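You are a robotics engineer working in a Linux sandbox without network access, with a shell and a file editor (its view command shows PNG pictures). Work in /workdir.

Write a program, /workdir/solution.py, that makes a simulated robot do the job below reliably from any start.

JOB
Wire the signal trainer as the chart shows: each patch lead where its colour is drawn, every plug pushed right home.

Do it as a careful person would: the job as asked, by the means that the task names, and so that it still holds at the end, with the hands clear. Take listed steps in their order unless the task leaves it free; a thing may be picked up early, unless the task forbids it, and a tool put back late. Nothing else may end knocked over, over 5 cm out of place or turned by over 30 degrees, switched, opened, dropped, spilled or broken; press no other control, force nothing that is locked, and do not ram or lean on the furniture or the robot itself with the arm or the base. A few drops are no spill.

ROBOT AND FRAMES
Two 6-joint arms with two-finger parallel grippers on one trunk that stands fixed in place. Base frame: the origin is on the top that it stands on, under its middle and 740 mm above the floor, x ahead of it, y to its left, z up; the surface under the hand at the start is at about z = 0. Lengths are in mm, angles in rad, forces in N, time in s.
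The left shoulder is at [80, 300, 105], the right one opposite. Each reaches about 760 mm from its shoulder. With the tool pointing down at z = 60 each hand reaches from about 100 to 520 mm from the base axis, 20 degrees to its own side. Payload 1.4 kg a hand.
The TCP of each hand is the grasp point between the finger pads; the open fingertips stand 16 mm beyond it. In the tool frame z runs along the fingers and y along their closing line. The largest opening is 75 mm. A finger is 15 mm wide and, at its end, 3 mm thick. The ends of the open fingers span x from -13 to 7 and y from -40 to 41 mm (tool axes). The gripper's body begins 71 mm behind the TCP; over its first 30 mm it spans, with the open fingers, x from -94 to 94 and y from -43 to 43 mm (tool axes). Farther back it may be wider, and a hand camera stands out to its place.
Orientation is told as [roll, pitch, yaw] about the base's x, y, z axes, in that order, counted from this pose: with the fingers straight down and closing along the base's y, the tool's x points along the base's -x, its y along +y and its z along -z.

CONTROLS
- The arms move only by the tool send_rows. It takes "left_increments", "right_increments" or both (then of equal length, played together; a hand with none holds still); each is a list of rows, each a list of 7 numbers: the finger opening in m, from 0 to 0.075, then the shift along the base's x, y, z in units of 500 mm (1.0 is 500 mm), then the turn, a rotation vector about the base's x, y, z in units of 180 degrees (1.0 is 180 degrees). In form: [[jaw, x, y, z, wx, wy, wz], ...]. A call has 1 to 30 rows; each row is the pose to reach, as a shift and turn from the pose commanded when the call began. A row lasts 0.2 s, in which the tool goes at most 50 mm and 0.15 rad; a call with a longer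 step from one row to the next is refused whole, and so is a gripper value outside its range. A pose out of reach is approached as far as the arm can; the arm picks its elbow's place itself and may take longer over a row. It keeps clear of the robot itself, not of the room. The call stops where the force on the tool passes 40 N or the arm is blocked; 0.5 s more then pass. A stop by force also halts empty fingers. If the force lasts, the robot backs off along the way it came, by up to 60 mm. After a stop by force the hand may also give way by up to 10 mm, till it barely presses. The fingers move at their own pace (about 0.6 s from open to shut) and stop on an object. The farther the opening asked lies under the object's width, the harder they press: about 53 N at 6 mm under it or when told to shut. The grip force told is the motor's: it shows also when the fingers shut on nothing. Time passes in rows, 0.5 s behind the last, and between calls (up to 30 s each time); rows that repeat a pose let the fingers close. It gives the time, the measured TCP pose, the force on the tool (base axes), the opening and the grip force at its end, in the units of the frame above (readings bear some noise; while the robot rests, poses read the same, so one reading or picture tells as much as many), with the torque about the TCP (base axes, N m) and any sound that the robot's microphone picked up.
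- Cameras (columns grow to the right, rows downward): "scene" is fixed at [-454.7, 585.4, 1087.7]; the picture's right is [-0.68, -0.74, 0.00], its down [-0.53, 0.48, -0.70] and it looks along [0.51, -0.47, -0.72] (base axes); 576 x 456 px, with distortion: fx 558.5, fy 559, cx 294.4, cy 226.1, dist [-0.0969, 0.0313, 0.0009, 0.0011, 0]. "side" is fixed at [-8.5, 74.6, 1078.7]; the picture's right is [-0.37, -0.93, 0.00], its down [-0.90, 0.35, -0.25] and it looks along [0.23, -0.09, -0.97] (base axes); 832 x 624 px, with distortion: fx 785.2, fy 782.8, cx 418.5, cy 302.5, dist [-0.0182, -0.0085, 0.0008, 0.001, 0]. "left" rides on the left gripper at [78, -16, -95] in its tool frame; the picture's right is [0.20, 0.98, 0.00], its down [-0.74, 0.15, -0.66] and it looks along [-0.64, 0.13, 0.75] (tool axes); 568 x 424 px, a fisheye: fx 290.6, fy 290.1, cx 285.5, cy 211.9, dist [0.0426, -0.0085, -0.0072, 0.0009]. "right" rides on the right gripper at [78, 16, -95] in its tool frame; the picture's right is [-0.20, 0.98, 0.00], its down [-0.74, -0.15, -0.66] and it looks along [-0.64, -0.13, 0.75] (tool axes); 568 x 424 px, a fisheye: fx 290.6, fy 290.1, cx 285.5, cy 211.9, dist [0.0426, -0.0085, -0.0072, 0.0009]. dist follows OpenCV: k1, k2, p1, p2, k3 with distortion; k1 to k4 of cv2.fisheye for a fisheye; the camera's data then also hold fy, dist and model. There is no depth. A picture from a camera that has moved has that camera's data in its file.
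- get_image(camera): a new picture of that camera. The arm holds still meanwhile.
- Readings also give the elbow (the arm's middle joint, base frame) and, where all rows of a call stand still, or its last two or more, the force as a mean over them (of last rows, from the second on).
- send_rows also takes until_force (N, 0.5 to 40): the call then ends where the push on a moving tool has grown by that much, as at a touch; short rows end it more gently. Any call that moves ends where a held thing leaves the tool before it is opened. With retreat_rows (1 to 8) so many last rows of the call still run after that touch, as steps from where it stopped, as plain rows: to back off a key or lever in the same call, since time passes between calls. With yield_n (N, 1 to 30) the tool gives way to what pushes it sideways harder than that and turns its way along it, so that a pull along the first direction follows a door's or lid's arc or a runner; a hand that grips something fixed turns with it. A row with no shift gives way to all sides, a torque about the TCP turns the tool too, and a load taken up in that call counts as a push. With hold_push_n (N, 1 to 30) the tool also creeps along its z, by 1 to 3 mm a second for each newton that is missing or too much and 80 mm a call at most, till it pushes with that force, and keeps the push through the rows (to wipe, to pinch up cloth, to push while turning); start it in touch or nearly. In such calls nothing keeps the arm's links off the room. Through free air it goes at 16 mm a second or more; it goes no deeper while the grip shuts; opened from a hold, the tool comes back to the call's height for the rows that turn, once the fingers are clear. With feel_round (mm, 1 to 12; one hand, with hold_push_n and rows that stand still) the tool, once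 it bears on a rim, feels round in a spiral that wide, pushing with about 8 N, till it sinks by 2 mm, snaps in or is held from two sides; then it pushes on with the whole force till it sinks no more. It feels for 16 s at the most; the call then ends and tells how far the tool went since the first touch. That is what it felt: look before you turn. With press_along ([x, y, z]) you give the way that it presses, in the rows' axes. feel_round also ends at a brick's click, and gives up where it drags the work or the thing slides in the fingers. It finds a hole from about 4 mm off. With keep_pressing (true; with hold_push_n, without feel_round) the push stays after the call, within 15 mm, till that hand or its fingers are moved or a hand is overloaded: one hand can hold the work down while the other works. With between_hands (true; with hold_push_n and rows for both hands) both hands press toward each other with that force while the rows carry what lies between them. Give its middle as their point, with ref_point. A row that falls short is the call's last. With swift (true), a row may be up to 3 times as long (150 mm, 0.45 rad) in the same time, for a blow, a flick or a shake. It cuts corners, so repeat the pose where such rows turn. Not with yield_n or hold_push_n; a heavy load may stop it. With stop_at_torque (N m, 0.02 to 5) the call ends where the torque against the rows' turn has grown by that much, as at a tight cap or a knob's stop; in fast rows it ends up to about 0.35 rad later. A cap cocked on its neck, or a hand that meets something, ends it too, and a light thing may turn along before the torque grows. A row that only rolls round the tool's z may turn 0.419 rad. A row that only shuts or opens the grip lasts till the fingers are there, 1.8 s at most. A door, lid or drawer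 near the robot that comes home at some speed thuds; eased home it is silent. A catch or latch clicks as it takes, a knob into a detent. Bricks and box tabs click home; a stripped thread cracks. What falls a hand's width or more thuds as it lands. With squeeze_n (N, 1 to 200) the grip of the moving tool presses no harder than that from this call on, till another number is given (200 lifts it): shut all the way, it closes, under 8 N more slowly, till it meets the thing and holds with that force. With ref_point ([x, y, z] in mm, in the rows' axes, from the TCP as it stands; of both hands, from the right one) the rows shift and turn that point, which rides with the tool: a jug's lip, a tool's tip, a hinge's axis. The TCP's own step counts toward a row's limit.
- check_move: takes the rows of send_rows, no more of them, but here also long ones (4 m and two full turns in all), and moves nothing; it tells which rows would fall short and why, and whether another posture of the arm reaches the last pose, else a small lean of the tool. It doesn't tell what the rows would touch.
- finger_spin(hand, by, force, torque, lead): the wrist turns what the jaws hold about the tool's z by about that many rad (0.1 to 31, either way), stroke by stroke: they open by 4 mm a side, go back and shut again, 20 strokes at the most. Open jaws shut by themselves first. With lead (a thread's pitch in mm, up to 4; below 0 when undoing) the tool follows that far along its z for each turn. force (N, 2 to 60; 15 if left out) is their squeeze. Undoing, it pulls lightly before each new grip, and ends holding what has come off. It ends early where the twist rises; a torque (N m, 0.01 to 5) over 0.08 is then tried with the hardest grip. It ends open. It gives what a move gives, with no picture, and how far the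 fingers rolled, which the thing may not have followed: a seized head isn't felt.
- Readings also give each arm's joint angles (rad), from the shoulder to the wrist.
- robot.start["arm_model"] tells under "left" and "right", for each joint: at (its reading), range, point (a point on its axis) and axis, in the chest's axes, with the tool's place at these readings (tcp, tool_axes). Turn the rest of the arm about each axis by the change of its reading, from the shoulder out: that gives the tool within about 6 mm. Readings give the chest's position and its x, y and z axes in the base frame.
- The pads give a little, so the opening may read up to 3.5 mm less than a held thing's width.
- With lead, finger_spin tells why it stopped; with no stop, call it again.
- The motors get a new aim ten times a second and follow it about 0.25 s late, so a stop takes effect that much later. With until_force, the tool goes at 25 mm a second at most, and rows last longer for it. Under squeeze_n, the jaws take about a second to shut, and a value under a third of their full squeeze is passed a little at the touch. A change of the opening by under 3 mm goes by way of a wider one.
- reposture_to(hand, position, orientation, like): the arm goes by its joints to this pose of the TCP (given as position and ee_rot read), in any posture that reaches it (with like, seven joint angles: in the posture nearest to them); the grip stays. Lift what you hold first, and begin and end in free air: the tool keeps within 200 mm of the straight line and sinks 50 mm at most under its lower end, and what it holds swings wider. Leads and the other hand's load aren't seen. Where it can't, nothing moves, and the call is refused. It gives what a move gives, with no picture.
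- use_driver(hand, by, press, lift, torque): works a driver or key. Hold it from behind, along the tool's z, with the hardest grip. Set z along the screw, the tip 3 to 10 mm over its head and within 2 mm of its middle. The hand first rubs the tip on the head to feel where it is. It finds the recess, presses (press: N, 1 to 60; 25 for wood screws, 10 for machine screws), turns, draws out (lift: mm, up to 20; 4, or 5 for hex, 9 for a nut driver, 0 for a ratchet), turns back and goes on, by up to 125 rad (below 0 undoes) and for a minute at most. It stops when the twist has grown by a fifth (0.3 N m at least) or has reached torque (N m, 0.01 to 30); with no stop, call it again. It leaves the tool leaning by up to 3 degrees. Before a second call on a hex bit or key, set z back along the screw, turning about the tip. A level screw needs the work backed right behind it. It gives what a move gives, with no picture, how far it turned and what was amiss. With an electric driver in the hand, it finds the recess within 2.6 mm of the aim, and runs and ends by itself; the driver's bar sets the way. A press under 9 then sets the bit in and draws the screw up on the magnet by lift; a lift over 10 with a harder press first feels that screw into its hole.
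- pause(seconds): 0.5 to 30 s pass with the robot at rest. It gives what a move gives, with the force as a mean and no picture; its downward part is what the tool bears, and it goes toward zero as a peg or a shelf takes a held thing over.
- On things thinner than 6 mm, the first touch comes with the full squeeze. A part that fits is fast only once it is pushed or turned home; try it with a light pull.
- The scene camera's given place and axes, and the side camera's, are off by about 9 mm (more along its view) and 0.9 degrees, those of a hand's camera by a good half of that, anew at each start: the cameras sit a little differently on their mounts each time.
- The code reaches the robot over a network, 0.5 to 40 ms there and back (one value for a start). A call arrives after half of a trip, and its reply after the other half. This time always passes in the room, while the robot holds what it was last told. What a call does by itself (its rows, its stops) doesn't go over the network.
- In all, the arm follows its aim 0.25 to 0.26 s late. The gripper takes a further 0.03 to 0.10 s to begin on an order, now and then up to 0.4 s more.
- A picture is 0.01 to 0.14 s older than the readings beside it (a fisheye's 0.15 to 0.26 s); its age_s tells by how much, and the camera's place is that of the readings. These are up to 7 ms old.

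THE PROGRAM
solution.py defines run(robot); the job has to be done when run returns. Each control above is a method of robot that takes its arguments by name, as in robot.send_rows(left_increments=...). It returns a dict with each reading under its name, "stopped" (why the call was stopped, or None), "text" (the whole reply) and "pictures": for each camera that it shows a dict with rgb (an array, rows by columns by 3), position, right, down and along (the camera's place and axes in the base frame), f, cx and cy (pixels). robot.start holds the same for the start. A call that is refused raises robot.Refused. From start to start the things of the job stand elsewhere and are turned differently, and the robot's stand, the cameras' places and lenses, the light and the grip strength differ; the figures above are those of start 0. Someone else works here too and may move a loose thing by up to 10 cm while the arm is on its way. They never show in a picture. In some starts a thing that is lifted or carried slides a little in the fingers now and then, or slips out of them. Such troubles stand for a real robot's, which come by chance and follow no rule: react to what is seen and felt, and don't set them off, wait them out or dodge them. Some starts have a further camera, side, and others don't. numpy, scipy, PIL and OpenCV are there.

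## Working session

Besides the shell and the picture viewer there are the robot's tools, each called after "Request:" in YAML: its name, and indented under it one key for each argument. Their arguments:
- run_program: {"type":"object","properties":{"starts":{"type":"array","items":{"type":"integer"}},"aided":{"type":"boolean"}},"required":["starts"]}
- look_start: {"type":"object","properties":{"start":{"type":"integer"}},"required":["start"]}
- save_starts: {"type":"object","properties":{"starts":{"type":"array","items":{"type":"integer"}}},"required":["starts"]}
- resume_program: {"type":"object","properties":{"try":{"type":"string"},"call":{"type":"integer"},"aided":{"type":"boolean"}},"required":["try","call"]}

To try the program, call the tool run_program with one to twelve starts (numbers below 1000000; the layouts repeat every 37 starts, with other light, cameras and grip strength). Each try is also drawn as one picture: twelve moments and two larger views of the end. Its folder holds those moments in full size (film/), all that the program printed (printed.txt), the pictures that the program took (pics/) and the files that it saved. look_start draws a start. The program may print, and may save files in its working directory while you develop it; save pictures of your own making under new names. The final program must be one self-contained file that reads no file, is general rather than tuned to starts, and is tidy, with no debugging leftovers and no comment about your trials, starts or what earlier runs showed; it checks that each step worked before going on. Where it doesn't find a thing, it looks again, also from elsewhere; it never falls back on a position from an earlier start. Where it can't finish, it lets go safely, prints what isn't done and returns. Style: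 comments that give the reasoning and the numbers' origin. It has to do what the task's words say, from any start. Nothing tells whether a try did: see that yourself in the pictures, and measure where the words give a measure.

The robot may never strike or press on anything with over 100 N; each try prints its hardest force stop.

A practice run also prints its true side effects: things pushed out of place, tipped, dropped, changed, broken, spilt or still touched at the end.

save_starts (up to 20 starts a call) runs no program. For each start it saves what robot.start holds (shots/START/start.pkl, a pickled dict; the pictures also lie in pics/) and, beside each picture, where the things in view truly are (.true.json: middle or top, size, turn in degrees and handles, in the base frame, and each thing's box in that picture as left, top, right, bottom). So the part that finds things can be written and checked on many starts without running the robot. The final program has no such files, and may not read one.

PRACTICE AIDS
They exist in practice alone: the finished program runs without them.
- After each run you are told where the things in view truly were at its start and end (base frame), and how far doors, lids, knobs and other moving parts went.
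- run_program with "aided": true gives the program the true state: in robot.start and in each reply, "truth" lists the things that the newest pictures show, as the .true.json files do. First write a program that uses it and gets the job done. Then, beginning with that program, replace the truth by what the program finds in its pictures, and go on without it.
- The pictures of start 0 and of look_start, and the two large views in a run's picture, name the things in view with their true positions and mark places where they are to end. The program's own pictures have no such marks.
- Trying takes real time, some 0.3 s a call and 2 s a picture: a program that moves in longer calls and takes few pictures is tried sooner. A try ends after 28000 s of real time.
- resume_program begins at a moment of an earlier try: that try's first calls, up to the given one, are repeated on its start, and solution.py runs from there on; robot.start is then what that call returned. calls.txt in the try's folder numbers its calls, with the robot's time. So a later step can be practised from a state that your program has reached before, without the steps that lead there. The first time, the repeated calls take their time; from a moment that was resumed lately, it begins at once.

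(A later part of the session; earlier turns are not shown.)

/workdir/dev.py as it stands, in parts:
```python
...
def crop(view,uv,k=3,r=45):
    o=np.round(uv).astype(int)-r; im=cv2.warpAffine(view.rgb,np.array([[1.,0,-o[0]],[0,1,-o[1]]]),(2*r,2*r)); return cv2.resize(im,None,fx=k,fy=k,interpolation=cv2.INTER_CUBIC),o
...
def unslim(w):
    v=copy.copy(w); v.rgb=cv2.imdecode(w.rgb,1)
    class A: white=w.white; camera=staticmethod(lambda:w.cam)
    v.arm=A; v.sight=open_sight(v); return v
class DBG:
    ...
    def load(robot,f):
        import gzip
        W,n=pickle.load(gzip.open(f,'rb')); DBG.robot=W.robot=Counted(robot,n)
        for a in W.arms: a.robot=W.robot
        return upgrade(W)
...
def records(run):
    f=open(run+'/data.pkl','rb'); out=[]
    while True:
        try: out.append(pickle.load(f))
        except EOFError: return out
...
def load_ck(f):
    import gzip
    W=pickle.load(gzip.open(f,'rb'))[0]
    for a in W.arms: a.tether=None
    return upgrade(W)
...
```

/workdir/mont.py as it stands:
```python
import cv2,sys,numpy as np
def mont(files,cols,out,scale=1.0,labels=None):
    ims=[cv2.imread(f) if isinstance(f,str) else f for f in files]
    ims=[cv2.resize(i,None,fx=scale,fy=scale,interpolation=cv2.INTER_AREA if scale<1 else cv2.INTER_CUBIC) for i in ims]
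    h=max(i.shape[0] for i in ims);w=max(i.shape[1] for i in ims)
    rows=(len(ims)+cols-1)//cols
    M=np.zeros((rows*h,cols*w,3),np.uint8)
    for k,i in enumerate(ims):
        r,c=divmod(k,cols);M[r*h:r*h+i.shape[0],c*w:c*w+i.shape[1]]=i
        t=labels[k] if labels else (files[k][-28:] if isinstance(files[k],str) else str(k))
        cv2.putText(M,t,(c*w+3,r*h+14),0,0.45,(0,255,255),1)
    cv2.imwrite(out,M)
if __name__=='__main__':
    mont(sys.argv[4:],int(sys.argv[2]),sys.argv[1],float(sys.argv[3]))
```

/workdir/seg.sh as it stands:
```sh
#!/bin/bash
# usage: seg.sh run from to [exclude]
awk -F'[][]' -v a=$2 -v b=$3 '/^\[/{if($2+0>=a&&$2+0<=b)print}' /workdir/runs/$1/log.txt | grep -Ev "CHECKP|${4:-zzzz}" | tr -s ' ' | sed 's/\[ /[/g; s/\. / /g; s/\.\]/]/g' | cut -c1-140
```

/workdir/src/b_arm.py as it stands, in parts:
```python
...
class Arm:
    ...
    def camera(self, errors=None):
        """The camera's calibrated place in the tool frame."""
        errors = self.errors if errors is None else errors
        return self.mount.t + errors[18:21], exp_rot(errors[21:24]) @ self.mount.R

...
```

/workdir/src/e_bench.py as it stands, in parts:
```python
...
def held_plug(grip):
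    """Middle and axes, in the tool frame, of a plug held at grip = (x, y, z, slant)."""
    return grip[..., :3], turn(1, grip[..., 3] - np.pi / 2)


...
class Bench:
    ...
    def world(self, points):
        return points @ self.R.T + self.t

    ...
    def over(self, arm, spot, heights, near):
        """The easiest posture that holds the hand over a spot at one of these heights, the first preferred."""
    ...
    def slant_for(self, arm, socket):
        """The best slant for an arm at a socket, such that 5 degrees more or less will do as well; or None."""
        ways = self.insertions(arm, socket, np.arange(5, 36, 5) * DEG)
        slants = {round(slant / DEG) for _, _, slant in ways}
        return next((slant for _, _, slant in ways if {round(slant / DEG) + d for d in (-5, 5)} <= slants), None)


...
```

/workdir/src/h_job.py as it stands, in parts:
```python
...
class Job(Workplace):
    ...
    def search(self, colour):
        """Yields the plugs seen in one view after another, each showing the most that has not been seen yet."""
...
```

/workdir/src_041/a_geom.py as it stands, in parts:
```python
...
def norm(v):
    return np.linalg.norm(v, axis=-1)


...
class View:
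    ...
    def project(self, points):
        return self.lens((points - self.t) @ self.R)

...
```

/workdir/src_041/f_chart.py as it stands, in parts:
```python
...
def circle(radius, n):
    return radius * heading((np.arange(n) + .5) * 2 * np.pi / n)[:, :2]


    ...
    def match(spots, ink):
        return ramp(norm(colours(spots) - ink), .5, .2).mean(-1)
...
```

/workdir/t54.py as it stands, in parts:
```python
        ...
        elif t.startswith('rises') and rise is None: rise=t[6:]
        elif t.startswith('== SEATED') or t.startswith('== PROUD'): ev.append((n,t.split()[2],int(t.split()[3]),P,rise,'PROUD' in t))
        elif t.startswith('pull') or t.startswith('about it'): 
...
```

View /workdir/v/a.png

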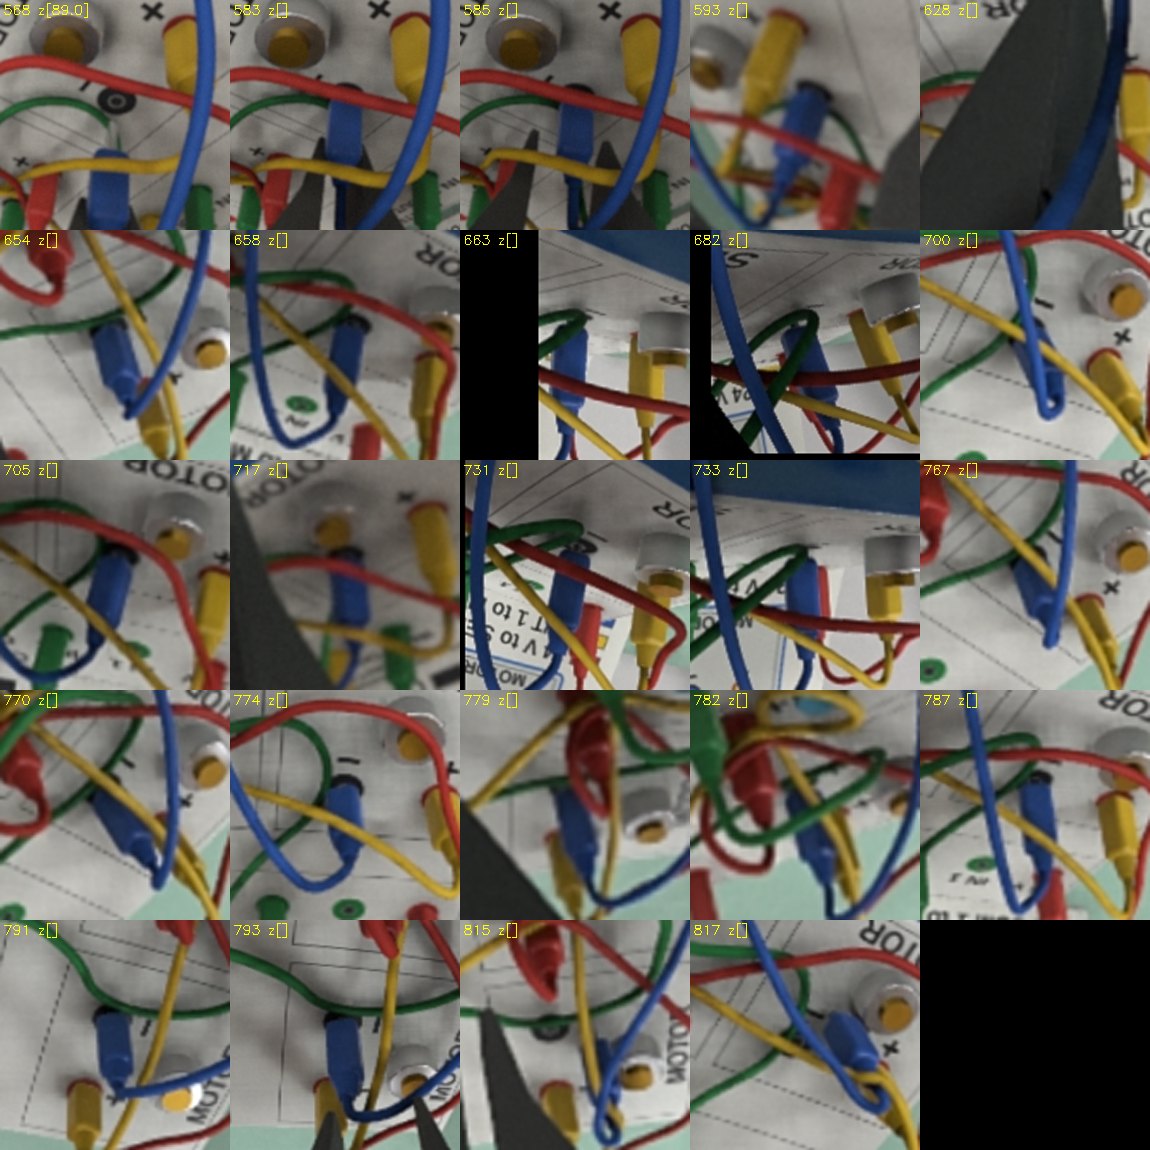

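```bash
cd /workdir && cat t54.py | head -30; cat > t64.py <<'E'
from dev import *
import re
out=pickle.load(open('hug.pkl','rb'))
def force(run,call,s):
    f=None;last=None;fs=None
    for l in open(f'runs/{run}/log.txt'):
        m=re.match(r'\[(\d+)\] (.*)',l)
        if not m or int(m.group(1))>call: continue
        t=m.group(2)
        if t.startswith('peck'): fs=None
        if t.startswith('press') and 'snap' in t and fs is None: fs=float(t.split()[1])
        if t.startswith('== SEATED') and int(t.split()[-1])==s: last=fs
    return last
rows=[]
for k,s,c,z,A,R in out:
    F,K=A.sum(0)[:,:4]; sc=((F+.4)/(K+.8)).reshape(4,2,2,24)[:,0,0]
    rows.append((k[0][1:].replace('_start',':'),k[1],s,c,z,sc.max(),list(HUES)[sc.max(1).argmax()],R,force(k[0],k[1],s),len(A)))
print(len(rows))
for r in sorted(rows,key=lambda r:-r[5]):
    med=sorted(r[7])[(len(r[7])-1)//2] if r[7] else -9
    if r[5]>.79 or med>1.2 or (r[4] or 0)>60: print(*r[:5],'%.2f'%r[5],r[6][:3],np.array(r[7]).tolist(),r[8],r[9])
E
python3 t64.py
```

```text
from dev import *
import sys,re
# for each snap: force at the snap, immediate rise measure, later true height
rows=[]
for d in sorted(glob.glob('runs/03[678]_start*')+glob.glob('runs/04[1-9]_start*')):
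    if not os.path.exists(d+'/log.txt') or not os.path.exists(d+'/data.pkl'): continue
    V=[(r[0],r[2].truth,r[3],r[4]) for r in records(d) if r[1]=='view']
    ev=[];last=None;P=[];rise=None
    for l in open(d+'/log.txt'):
        m=re.match(r'\[(\d+)\] *(.*)',l)
        if not m: continue
        n,t=int(m.group(1)),m.group(2); A=[np.array(x.split(),float) for x in re.findall(r'\[([-\d\. ]+)\]',t)]
        if t.startswith('peck'): P=[];rise=None
        elif t.startswith('press'): P.append((int(t.split()[1]),-A[0][2],A[1][2],'snap' in t))
        elif t.startswith('rises') and rise is None: rise=t[6:]
        elif t.startswith('== SEATED') or t.startswith('== PROUD'): ev.append((n,t.split()[2],int(t.split()[3]),P,rise,'PROUD' in t))
        elif t.startswith('pull') or t.startswith('about it'): 
            if ev and len(ev[-1])==6 and ev[-1][5]: ev[-1]+=(n,)
    for k,e in enumerate(ev):
        n,col,s,P,rise,proud=e[:6]
        nxt=[int(x) for x in re.findall(r'\[(\d+)\] == (?:RESEAT %d\b|REHANG %s)'%(s,col),open(d+'/log.txt').read()) if int(x)>n]
        end=n if proud else min(nxt+[99999])
        Z=[]
        for c,T,t0,yaw in V:
            if n-1<=c<=end:
                for t in T or []:
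                    if t['name']==col+' banana plug' and norm(((np.array(t['centre'])-t0)@turn(2,yaw))[:2]-SOCKETS[s,:2])<12 and 57<t['centre'][2]<70: Z.append(t['centre'][2])
        i=[j for j,p in enumerate(P) if p[3]]
        if Z and i: rows.append((d[5:].replace('_start',':'),n,col,s,Z[0],max(Z),len(P),P[i[0]],P[-1],rise,P[max(i[0]-1,0)]))
pickle.dump(rows,open('snaps.pkl','wb'))
299
41:0 1280 10 red 61.0 0.97 yel [1.5, 2.0, 1.0] 16.0 15
41:0 1144 10 red 63.0 0.96 yel [2.25, 2.5, 2.5] 14.0 15
41:15 824 0 red 62.0 0.96 yel [1.5, 2.0, 2.5] 16.0 14
41:26 771 0 red 63.0 0.94 yel [1.75, 1.5] 14.0 8
41:14 948 9 blue 63.0 0.92 red [1.75, 2.25, 1.75, 1.75, 1.75, 4.0] 14.0 11
41:20 999 3 yellow 63.0 0.92 gre [2.5, 2.75, 2.5] 20.0 5
41:6 791 10 red None 0.92 yel [6.0] 12.0 5
41:6 791 9 blue None 0.92 gre [4.5, 2.75, 3.25, 4.25] 18.0 4
37:18 1026 10 red 63.0 0.91 yel [2.25, 2.0] 20.0 6
41:14 1049 9 blue 62.0 0.91 red [1.25, 1.5, 1.0, 0.5, 1.25, 0.75, 0.5, 1.0] 16.0 14
41:20 1094 3 yellow 61.0 0.90 gre [0.75, 1.25, 2.0] 18.0 6
37:24 1092 9 blue 60.0 0.89 yel [] 16.0 5
41:26 895 9 blue 60.0 0.89 red [0.5, 0.5, 0.25, 0.5, 0.75] 14.0 12
37:24 1153 2 green 60.0 0.88 yel [6.0] 16.0 13
37:25 733 10 red None 0.87 gre [1.75, 4.5, 1.75, 1.25] 16.0 7
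41:0 1144 9 blue 60.0 0.86 yel [0.75, 0.75, 0.25, 0.5, 0.5, 1.0] 14.0 11
37:24 1153 9 blue 60.0 0.86 red [0.25, 0.0, -0.25, 0.0, 0.0] 16.0 12
37:24 1181 2 green 60.0 0.86 red [0.25] 16.0 6
37:24 1181 9 blue 60.0 0.86 yel [] 16.0 6
37:24 1235 2 green 60.0 0.86 red [0.25] 16.0 13
37:5 1024 9 blue 60.0 0.86 yel [6.0, 4.75] 12.0 5
37:9 1066 3 yellow 60.0 0.86 gre [6.75, 0.5] 14.0 6
41:0 1280 9 blue 60.0 0.86 gre [0.75, 0.5, 0.5, 0.5, 1.0] 14.0 13
41:12 1215 2 green 60.0 0.86 yel [0.25, 1.0] 14.0 11
41:23 1108 2 green 60.0 0.86 yel [0.75, 0.75, 0.0] 12.0 10
41:23 1108 8 yellow 60.0 0.86 red [0.5, 0.25, 0.5, 0.75, 0.0, 0.25] 14.0 10
37:24 1181 10 red 60.0 0.85 yel [0.0] 14.0 6
41:0 1280 2 green 60.0 0.83 red [1.25] 12.0 12
41:26 771 8 yellow 60.0 0.82 red [2.5, 1.25, 0.0, 1.75] 12.0 10
41:23 1108 10 red 60.0 0.81 yel [0.5, 1.0, 0.5, -1.0] 14.0 13
37:24 1092 2 green 60.0 0.80 yel [] 16.0 5
37:11 1032 3 yellow 62.0 0.78 red [2.5] 18.0 3
37:2 543 8 yellow 61.0 0.78 yel [0.75, 1.0, 1.25] None 6
37:24 1181 3 yellow 60.0 0.78 gre [4.75, 1.25] 20.0 6
37:8 1148 3 yellow None 0.78 red [1.25] 12.0 3
41:6 791 2 green None 0.78 gre [1.25] 14.0 3
37:24 1153 5 white None 0.50 red [-1.0, 5.0, 2.5] None 11
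37:24 1181 12 white 60.0 0.50 red [1.5, 1.0, 1.25] 14.0 6
37:24 1235 5 white None 0.50 red [7.0, 5.5] None 10
37:8 1148 9 blue None 0.50 red [1.25] 12.0 4
41:0 1144 6 blue 60.0 0.50 red [1.5, 1.0, 0.75, 1.5, 1.75] 14.0 12
41:0 1144 12 white 60.0 0.50 red [1.25, 2.25] 14.0 15
41:0 1144 5 white 60.0 0.50 red [1.25, 1.0, 1.25, 1.25] 14.0 14
41:0 1280 12 white 60.0 0.50 red [2.0, 1.5, 1.0] 14.0 17
41:14 948 12 white 60.0 0.50 red [1.75, 1.5, 1.25, 1.25, 1.0] 12.0 6
41:14 1049 12 white 60.0 0.50 red [1.5, 1.5, 1.25, 1.0, 1.25, 1.0] 12.0 9
41:15 824 11 green 60.0 0.50 gre [1.25, 1.0, 1.75, 0.75, 1.5, 0.5, 1.5, 1.25, 1.0] 12.0 18
41:15 824 10 red 60.0 0.50 red [1.5] 18.0 20
41:15 824 6 blue None 0.50 blu [1.5, 1.25, 1.0] 12.0 10
41:15 1010 2 green 60.0 0.50 gre [1.5] 10.0 14
41:15 1010 12 white 60.0 0.50 red [1.25, 1.5, 1.0, 1.25] 16.0 13
41:15 1010 7 black None 0.50 red [2.25] 18.0 10
41:20 999 9 blue 61.0 0.50 blu [0.75, 1.25, 0.75] 12.0 7
41:20 999 12 white 61.0 0.50 red [0.25, 0.25, 0.5, 0.25] 16.0 6
41:20 1094 9 blue 61.0 0.50 red [0.75, 1.0, 1.0, 0.25] 12.0 7
41:20 1094 12 white 61.0 0.50 red [0.25, 0.25, 0.5, 0.25, 0.5] 16.0 7
41:22 836 3 yellow 60.0 0.50 red [4.25] 12.0 12
41:22 836 12 white 60.0 0.50 red [1.5, 1.25, 1.25, 1.25] 12.0 11
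41:26 895 12 white 60.0 0.50 red [1.75, 1.75, 1.25, -0.25, 1.0] 14.0 10
41:0 1144 13 black None 0.22 red [1.25, 1.25, 1.25, 1.0] 12.0 13
41:15 824 12 white 60.0 0.22 red [1.25, 0.75, 1.5, 1.25] 16.0 15
41:15 824 7 black None 0.22 red [2.5] 18.0 8
41:15 824 13 black None 0.14 red [2.0, 1.0, 1.75] 20.0 12
```

```bash
cd /workdir && for s in "6 1089 1260" "12 750 900" "17 941 1110"; do set -- $s; echo "== $1"; ./seg.sh 041_start$1 $2 $3 "travel|plugs|plans|pivot |down|rises|stroke|pull|press|outside|over it" | sed 's/mouth-kin.*//' | head -36; done
```

```text
== 6
[1089] == PLAN white 12 right cost 4.02 7.01 slant 80.17 at [14.4 -230 6.4] open 28.0 roll -9.95
[1098] gripped [4.4 -0.4 1.5] 11.9 6.6
[1100] taken [5.9 -0 12.9] 80 truth [7.4 -0.1 15.9] 80
[1110] pivoted at [-57.1 -147 88 ] wound, spare [146.2 89 ]
[1111] held [-0.6 0 20.6] 19 -> [2 0.3 22.7] 20 sc 28 far 29@20 w 11.6 truth [-3.6 -0.6 23.4] 21
[1116] hover [0.8 -1 0.7] side -175.21 wound, spare [10.6 190.9]
[1117] held [2 0.3 22.7] 20 -> [2 0.3 22.7] 20 sc -25 far -5@-5 w 10.7 truth [-2.5 -0.2 22.3] 21
[1117] sight 12 tip-hole [0.8 -0.7 19.9] 
[1122] peck 0.22 [-1.2 -0.5 -4.9] [-3.5 -4 5.2]
[1126] held [4.2 0.7 17.8] 20 -> [4.2 0.7 17.8] 20 sc 3 far 9@22 w 10.7 truth [-1.6 -0.6 22.3] 18
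[1126] sight 12 tip-hole [-0.4 0.1 18 ] 
[1129] peck 0.46 [-1.1 -0.8 -0.8] [-5.4 -3.2 6.2]
[1134] held [4 0.7 18.1] 20 -> [4 0.7 18.1] 20 sc -2 far 6@22 w 10.7 truth [-2.5 -1.3 22.5] 20
[1134] sight 12 tip-hole [-0.8 -1.4 18.3] 
[1138] peck 0.56 [-0.7 0.5 -1.5] [-4.1 -3.4 6.4]
[1140] == STIR 20
[1146] held [4.3 0.8 17.5] 20 -> [4.3 0.8 17.5] 20 sc -10 far 1@0 w 10.7 truth [-1.5 -0.1 21.9] 20
[1146] sight 12 tip-hole [-0 0.8 4.8] 
[1152] peck 0.54 [-0.8 -0.2 -0.7] [-7.1 -3.8 2.9]
[1156] held [4.1 0.7 17.9] 20 -> [4.1 0.7 17.9] 20 sc 1 far 3@103 w 10.7 truth [-2.6 -0.2 21.5] 20
[1156] sight 12 tip-hole [1 1.2 11.1] 
[1163] peck 0.83 [-1.7 -1.8 -0.6] [-4 -3.8 7 ]
[1167] held [3.9 0.7 18.4] 20 -> [3.9 0.7 18.4] 20 sc -10 far -2@11 w 10.7 truth [-2 0 22.6] 20
[1167] sight 12 tip-hole [-2 -0.5 6.4] 
[1172] peck 0.38 [-0 -1 -1.3] [-5.2 -3.2 2.8]
[1174] == STIR 30
[1180] held [4.1 0.7 18 ] 20 -> [4.1 0.7 18 ] 20 sc -0 far 10@100 w 10.7 truth [-2.5 -1.2 21.8] 21
[1180] sight 12 tip-hole [2.7 2.2 9.1] 
[1184] peck 0.53 [-0.5 -1.2 -1.3] [-4.1 -4.3 7 ]
[1188] held [4.2 0.7 17.6] 20 -> [4.2 0.7 17.6] 20 sc -6 far 2@2 w 10.7 truth [-2.5 0.1 21.7] 22
[1188] sight 12 tip-hole [-2.2 -0.4 7.3] 
[1192] peck 0.49 [0.3 -0.3 -0.6] [-5.6 -3.1 5.8]
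[1197] held [4 0.7 18.1] 20 -> [4 0.7 18.1] 20 sc -3 far 2@107 w 10.7 truth [-1.6 -2 22.5] 19
[1197] sight 12 tip-hole [-0.3 0.2 7.8] 
[1204] peck 1.93 [-2.7 -2.3 -1.3] [-6.4 -3.2 5 ]
[1207] == STIR 40
== 12
[750] == PLAN white 5 right cost 4.25 8.81 slant 89.77 at [56 -185.9 6.4] open 28.0 roll 0.0
[759] gripped [0.4 -2.5 0.4] 11.9 6.0
[761] taken [6 -0 9.6] 90 truth [7.7 0.7 10.2] 90
[770] pivoted at [23 -146.4 85.9] wound, spare [116.1 275 ]
[771] held [0.1 0 18.7] 24 -> [-1.8 0.5 20.2] 32 sc 20 far 20@31 w 11.9 truth [-2.3 -0.5 20.1] 36
[776] hover [-0.1 0.5 -1.2] side 92.47 wound, spare [66.6 275 ]
[777] held [-1.8 0.5 20.2] 32 -> [-1.8 0.5 20.2] 32 sc -3 far -7@-64 w 10.9 truth [-3.3 -1.5 21.4] 29
[777] sight 5 tip-hole [-1.8 0.6 19.1] 
[784] peck 1.65 [-3.8 -1.5 -1.7] [-6.1 0.8 6.7]
[788] held [-1.2 0.6 19 ] 32 -> [-1.2 0.6 19 ] 32 sc -6 far 0@80 w 10.9 truth [-1.7 -1.9 21.1] 30
[788] sight 5 tip-hole [0.2 -1.2 20.1] 
[795] peck 1.17 [0.2 -1 -1.4] [-3.6 1.2 5.7]
[799] held [-0.8 0.7 18.2] 32 -> [-0.8 0.7 18.2] 32 sc -3 far -2@-62 w 10.9 truth [-3.6 -1.9 21.2] 35
[799] sight 5 tip-hole [-0.7 0 18.7] 
[805] peck 0.33 [-0.8 -0.7 -1.1] [-5.8 0.7 8.1]
[807] == STIR 20
[813] held [-0.7 0.7 18 ] 32 -> [-0.7 0.7 18 ] 32 sc -0 far 8@18 w 10.9 truth [-1.6 -2.1 20 ] 28
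[813] sight 5 tip-hole [1.8 0.4 8.2] 
[818] peck 0.49 [-1.8 -2.4 -0.7] [-5.6 1.1 8.3]
[823] held [-1 0.7 18.5] 32 -> [-1 0.7 18.5] 32 sc 3 far 8@38 w 10.9 truth [-1.5 -2 20.2] 31
[823] sight 5 tip-hole [-2.7 -4.8 6.7] 
[830] peck 0.57 [-1.3 -0.8 -1 ] [-7 0.4 5.7]
[834] held [-1 0.6 18.6] 32 -> [-1 0.6 18.6] 32 sc -1 far 6@19 w 10.9 truth [-1.6 -1.5 20 ] 30
[834] sight 5 tip-hole [-0.1 -0.1 3.5] 
[841] peck 1.48 [-1.7 0.8 -2.1] [-6.3 1.7 2.9]
[843] == STIR 30
[849] held [-0.1 0.8 16.7] 32 -> [-0.4 0.7 16.3] 33 sc 10 far 11@19 w 10.9 truth [-1.8 -1.2 20.8] 29
[849] sight 5 tip-hole [2.1 0.4 9.5] 
[852] peck 0.49 [-0.3 -1.8 0.1] [-5.3 0.5 7.6]
[856] held [-1.4 0.4 18.4] 33 -> [-1.5 0.4 18.4] 34 sc 5 far 4@19 w 10.9 truth [-1.7 -1.6 20.9] 32
[856] sight 5 tip-hole [-2.8 -2.4 6.6] 
[860] peck 0.52 [-0.7 0.8 -1 ] [-5.7 1.9 6.5]
[864] held [-1.5 0.4 18.4] 34 -> [-1.5 0.4 18.4] 34 sc -3 far 6@19 w 10.9 truth [-2.9 -1.7 21.6] 30
[864] sight 5 tip-hole [-2.5 0.6 5.4] 
[871] peck 1.04 [0.5 -0.1 -0.8] [-6.8 0.3 5.4]
[873] == STIR 40
== 17
[941] == PLAN white 5 right cost 1.1 6.41 slant -70.07 at [-6.4 -226.8 7.3] open 28.0 roll 0.0
[951] gripped [-0 -0.8 -1.4] 11.8 4.7
[953] taken [-3.7 -0 12.1] -70 truth [-5.2 -0.7 13.4] -70
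[966] pivoted at [-137.4 -123 87.8] wound, spare [-123 142.3]
[967] held [9.3 0 11.4] 21 -> [8.7 0.3 11.6] 22 sc 37 far 37@22 w 11.8 truth [7.9 0.7 14.9] 19
[973] hover [-1 5.3 -5.4] side 159.26 wound, spare [31.4 168.9]
[974] held [8.7 0.3 11.6] 22 -> [9.1 0.5 12.3] 21 sc 16 far 22@89 w 10.8 truth [6.9 -2.1 13.6] 19
[974] sight 5 tip-hole [-2.8 4 15.4] 
[981] peck 1.22 [1.2 -0.7 -1.2] [-8.5 3.6 6.6]
[985] held [9.3 0.6 12 ] 21 -> [10.5 0.6 11.9] 20 sc 11 far 28@97 w 10.8 truth [8.1 -0.4 13.4] 19
[985] sight 5 tip-hole [0 2.8 9.5] 
[989] peck 0.48 [0.4 -0.6 -1.7] [-8.9 3.9 3.9]
[993] held [10.9 0.6 11 ] 20 -> [13.1 1 12.1] 20 sc 16 far 20@21 w 10.8 truth [7.5 0.4 13.9] 19
[993] no print
[999] peck 0.52 [-0.5 0.4 -2.8] [-4.4 3 2.9]
[1001] == STIR 20
[1007] held [14 1.1 9.9] 20 -> [13.9 1.1 9.9] 21 sc 15 far 14@23 w 10.8 truth [7.5 -1.5 12.9] 19
[1007] no print
[1012] peck 0.55 [-0.3 0.2 -1.6] [-8 3.3 2.6]
[1017] held [14.3 1.2 9.2] 21 -> [14.4 0.9 9.9] 23 sc 19 far 14@84 w 10.8 truth [8 0.5 13.5] 19
[1017] no print
[1024] peck 0.99 [1.4 -0.1 -1.3] [-3.4 1.3 3.8]
[1028] held [14.6 0.9 9.4] 23 -> [14.2 0.6 8.5] 21 sc 10 far 13@81 w 10.8 truth [8.1 -1.7 13.1] 19
[1028] no print
[1032] peck 0.31 [-1.1 -0.3 -0.7] [-9.3 4 4.6]
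[1034] == STIR 30
[1040] held [14 0.6 8.9] 21 -> [15.2 1 8.7] 22 sc 15 far 32@102 w 10.8 truth [8.3 0.8 13.5] 22
[1040] no print
[1044] peck 0.12 [-0.8 -0 -0.8] [-8.2 2.5 3.5]
[1048] held [15.1 1 9 ] 22 -> [12.5 0.5 7.9] 22 sc 7 far 19@85 w 10.8 truth [7.4 1.2 13.5] 23
[1048] no print
[1052] peck 0.24 [-0.4 -0.1 0.6] [-7.6 3.7 4.7]
[1056] held [11.5 0.3 10 ] 22 -> [11.5 0.3 10 ] 22 sc 2 far 19@89 w 10.8 truth [7.8 -1.2 14 ] 19
[1056] no print
[1063] peck 0.5 [-0.3 0.2 -0.9] [-5.6 2 6.1]
[1065] == STIR 40
```

```bash
cd /workdir && cat > pw.py <<'E'
from dev import *
import sys
# usage: pw.py run cols start:call,call  : raw crop and box of the held plug
ims=[];L=[]
for a in sys.argv[3:]:
    s,ns=a.split(':'); d=f'runs/{sys.argv[1]}_start{s}'; R=records(d)
    for n in map(int,ns.split(',')):
        v=unslim([r for r in R if r[1]=='view' and r[0]==n][0][2]); g=[r for r in R if r[1]=='held' and r[0]==n][0][4]
        lens=v.at(*v.arm.camera()); m,A=held_plug(g); im,o=crop(lens,lens.project(m+A[:,0]*12),3,48)
        im=np.clip((im-40.)*1.4,0,255).astype(np.uint8)
        for p in [(TIP,0,0),(13,6,6),(13,-6,6),(13,6,-6),(13,-6,-6)]: cv2.circle(im,tuple(np.round((lens.project(m+A@np.array(p,float))-o+.5)*3-.5).astype(int).tolist()),2,(255,0,255),-1)
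        ims.append(im[...,::-1].copy()); L.append(f'{s}:{n}')
mont(ims,int(sys.argv[2]),'v/a.png',1,labels=L)
E
python3 pw.py 041 4 6:1111,1117,1134,1156 12:771,777,799,834 17:967,974,993,1028
```

```text
(no output)
```

View /workdir/v/a.png

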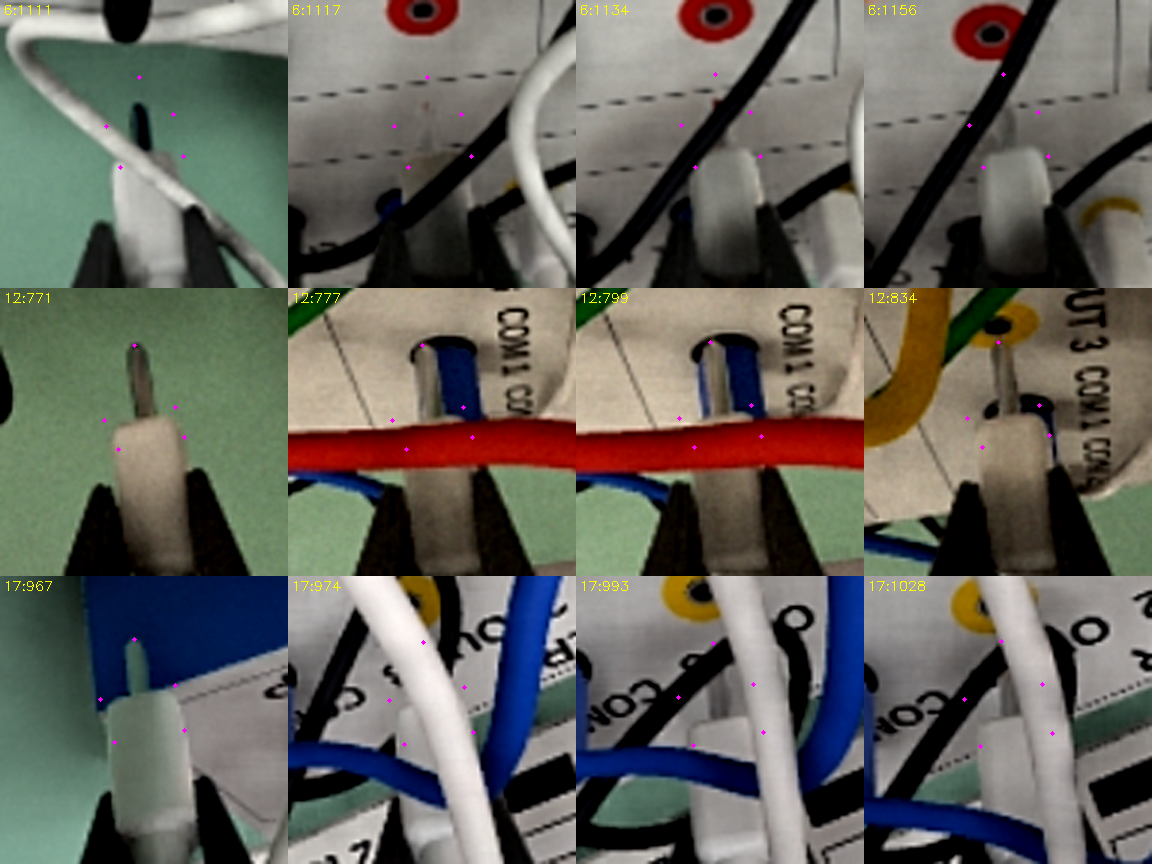

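```bash
cd /workdir && cat > t65.py <<'E'
from dev import *
import re
E=[]
for d in sorted(glob.glob('runs/041_start*')+glob.glob('runs/038_start*')):
    for l in open(d+'/log.txt'):
        if 'HOME grip' in l:
            m=re.search(r'\] (-?\d+) side (-?\d+) tip err \[(.*)\]',l); s=int(m.group(1))*DEG; e=np.array(m.group(3).split(),float)
            E.append([e[0]*np.cos(s)-e[2]*np.sin(s),e[1],e[0]*np.sin(s)+e[2]*np.cos(s)])
E=np.array(E); print(len(E),np.percentile(E,[5,25,50,75,95],axis=0))
W=load_ck('runs/041_start5/ck_1059.pkl'); b=W.bench
for arm in W.workers:
  for s in range(14):
    m=b.world(SOCKETS[s]); out=[]
    for h in (500,470,440,410):
        try: b.over(arm,m,(h,),arm.q); out.append(h)
        except Setback: pass
    print(arm.hand,s,round(norm((m-arm.kin.base)[:2])),out,bool(b.slant_for(arm,s)),end=' | ')
  print()
E
python3 t65.py
```

```text
198 [[-2.4 -0.9 -2.8]
 [-1.  -0.5 -1.6]
 [-0.2 -0.1 -0.9]
 [ 0.6  0.2 -0.1]
 [ 1.8  0.7  0.9]]Traceback (most recent call last):
  File "/workdir/t65.py", line 10, in <module>
    W=load_ck('runs/041_start5/ck_1059.pkl'); b=W.bench
  File "/workdir/dev.py", line 142, in load_ck
    W=pickle.load(gzip.open(f,'rb'))[0]
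                  ~~~~~~~~~^^^^^^^^
    binary_file = GzipFile(filename, gz_mode, compresslevel)
    fileobj = self.myfileobj = builtins.open(filename, mode or 'rb')
                               ~~~~~~~~~~~~~^^^^^^^^^^^^^^^^^^^^^^^^
FileNotFoundError: [Errno 2] No such file or directory: 'runs/041_start5/ck_1059.pkl'
```

```bash
cd /workdir && sed -i 's/ck_1059/ck_1103/' t65.py && python3 t65.py
```

```text
198 [[-2.4 -0.9 -2.8]
 [-1.  -0.5 -1.6]
 [-0.2 -0.1 -0.9]
 [ 0.6  0.2 -0.1]
 [ 1.8  0.7  0.9]]
left 0 395 [470, 440, 410] True | left 1 421 [470, 440, 410] True | left 2 448 [440, 410] False | left 3 476 [440, 410] False | left 4 505 [410] True | left 5 535 [] False | left 6 565 [] False | left 7 595 [] False | left 8 359 [470, 440, 410] False | left 9 390 [470, 440, 410] True | left 10 439 [440, 410] True | left 11 473 [440, 410] False | left 12 525 [410] False | left 13 560 [] False | 
right 0 503 [410] True | right 1 482 [440, 410] True | right 2 463 [440, 410] False | right 3 447 [440, 410] False | right 4 432 [440, 410] True | right 5 420 [470, 440, 410] True | right 6 410 [470, 440, 410] True | right 7 404 [470, 440, 410] True | right 8 445 [440, 410] False | right 9 421 [470, 440, 410] True | right 10 389 [470, 440, 410] True | right 11 370 [470, 440, 410] False | right 12 349 [470, 440, 410] True | right 13 339 [470, 440, 410] True | 
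```

```bash
cd /workdir && ./seg.sh 041_start14 535 566 "travel|plugs|plans|outside" | head -32; echo; ./seg.sh 041_start1 975 1012 "travel|plugs|plans|outside" | head -30; python3 -c "
from dev import *
W=load_ck('runs/041_start5/ck_1103.pkl'); np.set_printoptions(precision=2); print(W.arms[0].kin.range)"
```

```text
[535] pivoted at [-111.6 160.6 88.5] wound, spare [113.5 275 ]
[536] held [2.3 -0.4 16.9] 18 -> [-0.8 0.1 18.4] 24 sc 49 far 50@25 w 11.9 truth [1.2 0.3 20.9] 26
[542] hover [-1.8 0.6 -0.4] side 235.67 wound, spare [-11.6 275 ]
[543] held [-0.8 0.1 18.4] 24 -> [-1.9 0.2 19 ] 27 sc 45 far 51@21 w 10.9 truth [-2.9 2.4 20.4] 26
[543] sight 9 tip-hole [-3.8 0.5 19.3] mouth-kin [1.7 -0.2 0.2]
[549] peck 0.11 [-1.1 0.3 -6.3] [-3 2 1.9]
[550] press 10 [-2 -0.2 -11.8] [2.1 -1.5 12.1] 
[551] press 12 [-2.7 0.2 -14.5] [1.9 -1.6 17.3] 
[552] STOP stopped in row 3 (right hand): the force on the tool passed its limit at 40 N (t
[552] heard snap
[552] press 14 [-2 0.3 -14.3] [-0.7 0.8 2.9] snap
[553] press 16 [-3.7 -0.4 -17.4] [-0.3 -1.1 21.7] snap
[555] HOME grip [-0.5 1 21.5] 27 side -3 tip err [-1.5 0.7 -2.4]
[557] rises 9:1.0/90
[557] == SEATED blue 9
[566] == PLAN blue 6 right cost 0.23 2.2 slant -54.97 at [97.5 155.8 6.4] open 28.0 roll 0.0

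[980] hover [3.2 0.5 12.6] side -67.31 wound, spare [180.9 24.3]
[981] held [4.8 -0.4 13.4] 25 -> [5.7 -0.6 14.9] 28 sc 23 far 28@35 w 10.9 truth [4 -5.9 10.9] -74
[981] sight 6 tip-hole [6.1 -0.5 31 ] mouth-kin [-2.1 -0.6 0 ]
[988] peck 0.22 [-3.8 -1.6 -19.8] [-3 0 -0.2]
[989] press 10 [-3.5 -2.3 -27 ] [2.6 0 13.3] 
[990] press 12 [-3.3 -2.5 -27.8] [-5.7 -1.3 15.2] 
[991] press 14 [-3.4 -2.4 -28 ] [-2 0.2 17.9] 
[992] press 16 [-3.1 -2.9 -28.3] [-0.7 -0.1 21 ] 
[993] press 18 [-3.6 -2.7 -28.8] [-0.4 0 22.1] 
[994] press 20 [-4.4 -3.2 -29.7] [-1.5 0.1 24 ] 
[996] STUCK (np.float64(61.0), 103)
[1000] sway 29.27
[1001] pull 6.0 9.2 [-3.3 0.7 -3.5]
[1002] pull 0.0 -2.59 [-8.2 -0.9 -3.5]
[1002] SETBACK the plug gave way in the fingers
[[-3.02  2.58]
 [-1.54  2.06]
 [ 0.6   3.05]
 [-1.54  1.54]
 [ 0.03  3.11]
 [-2.06  2.06]]
```

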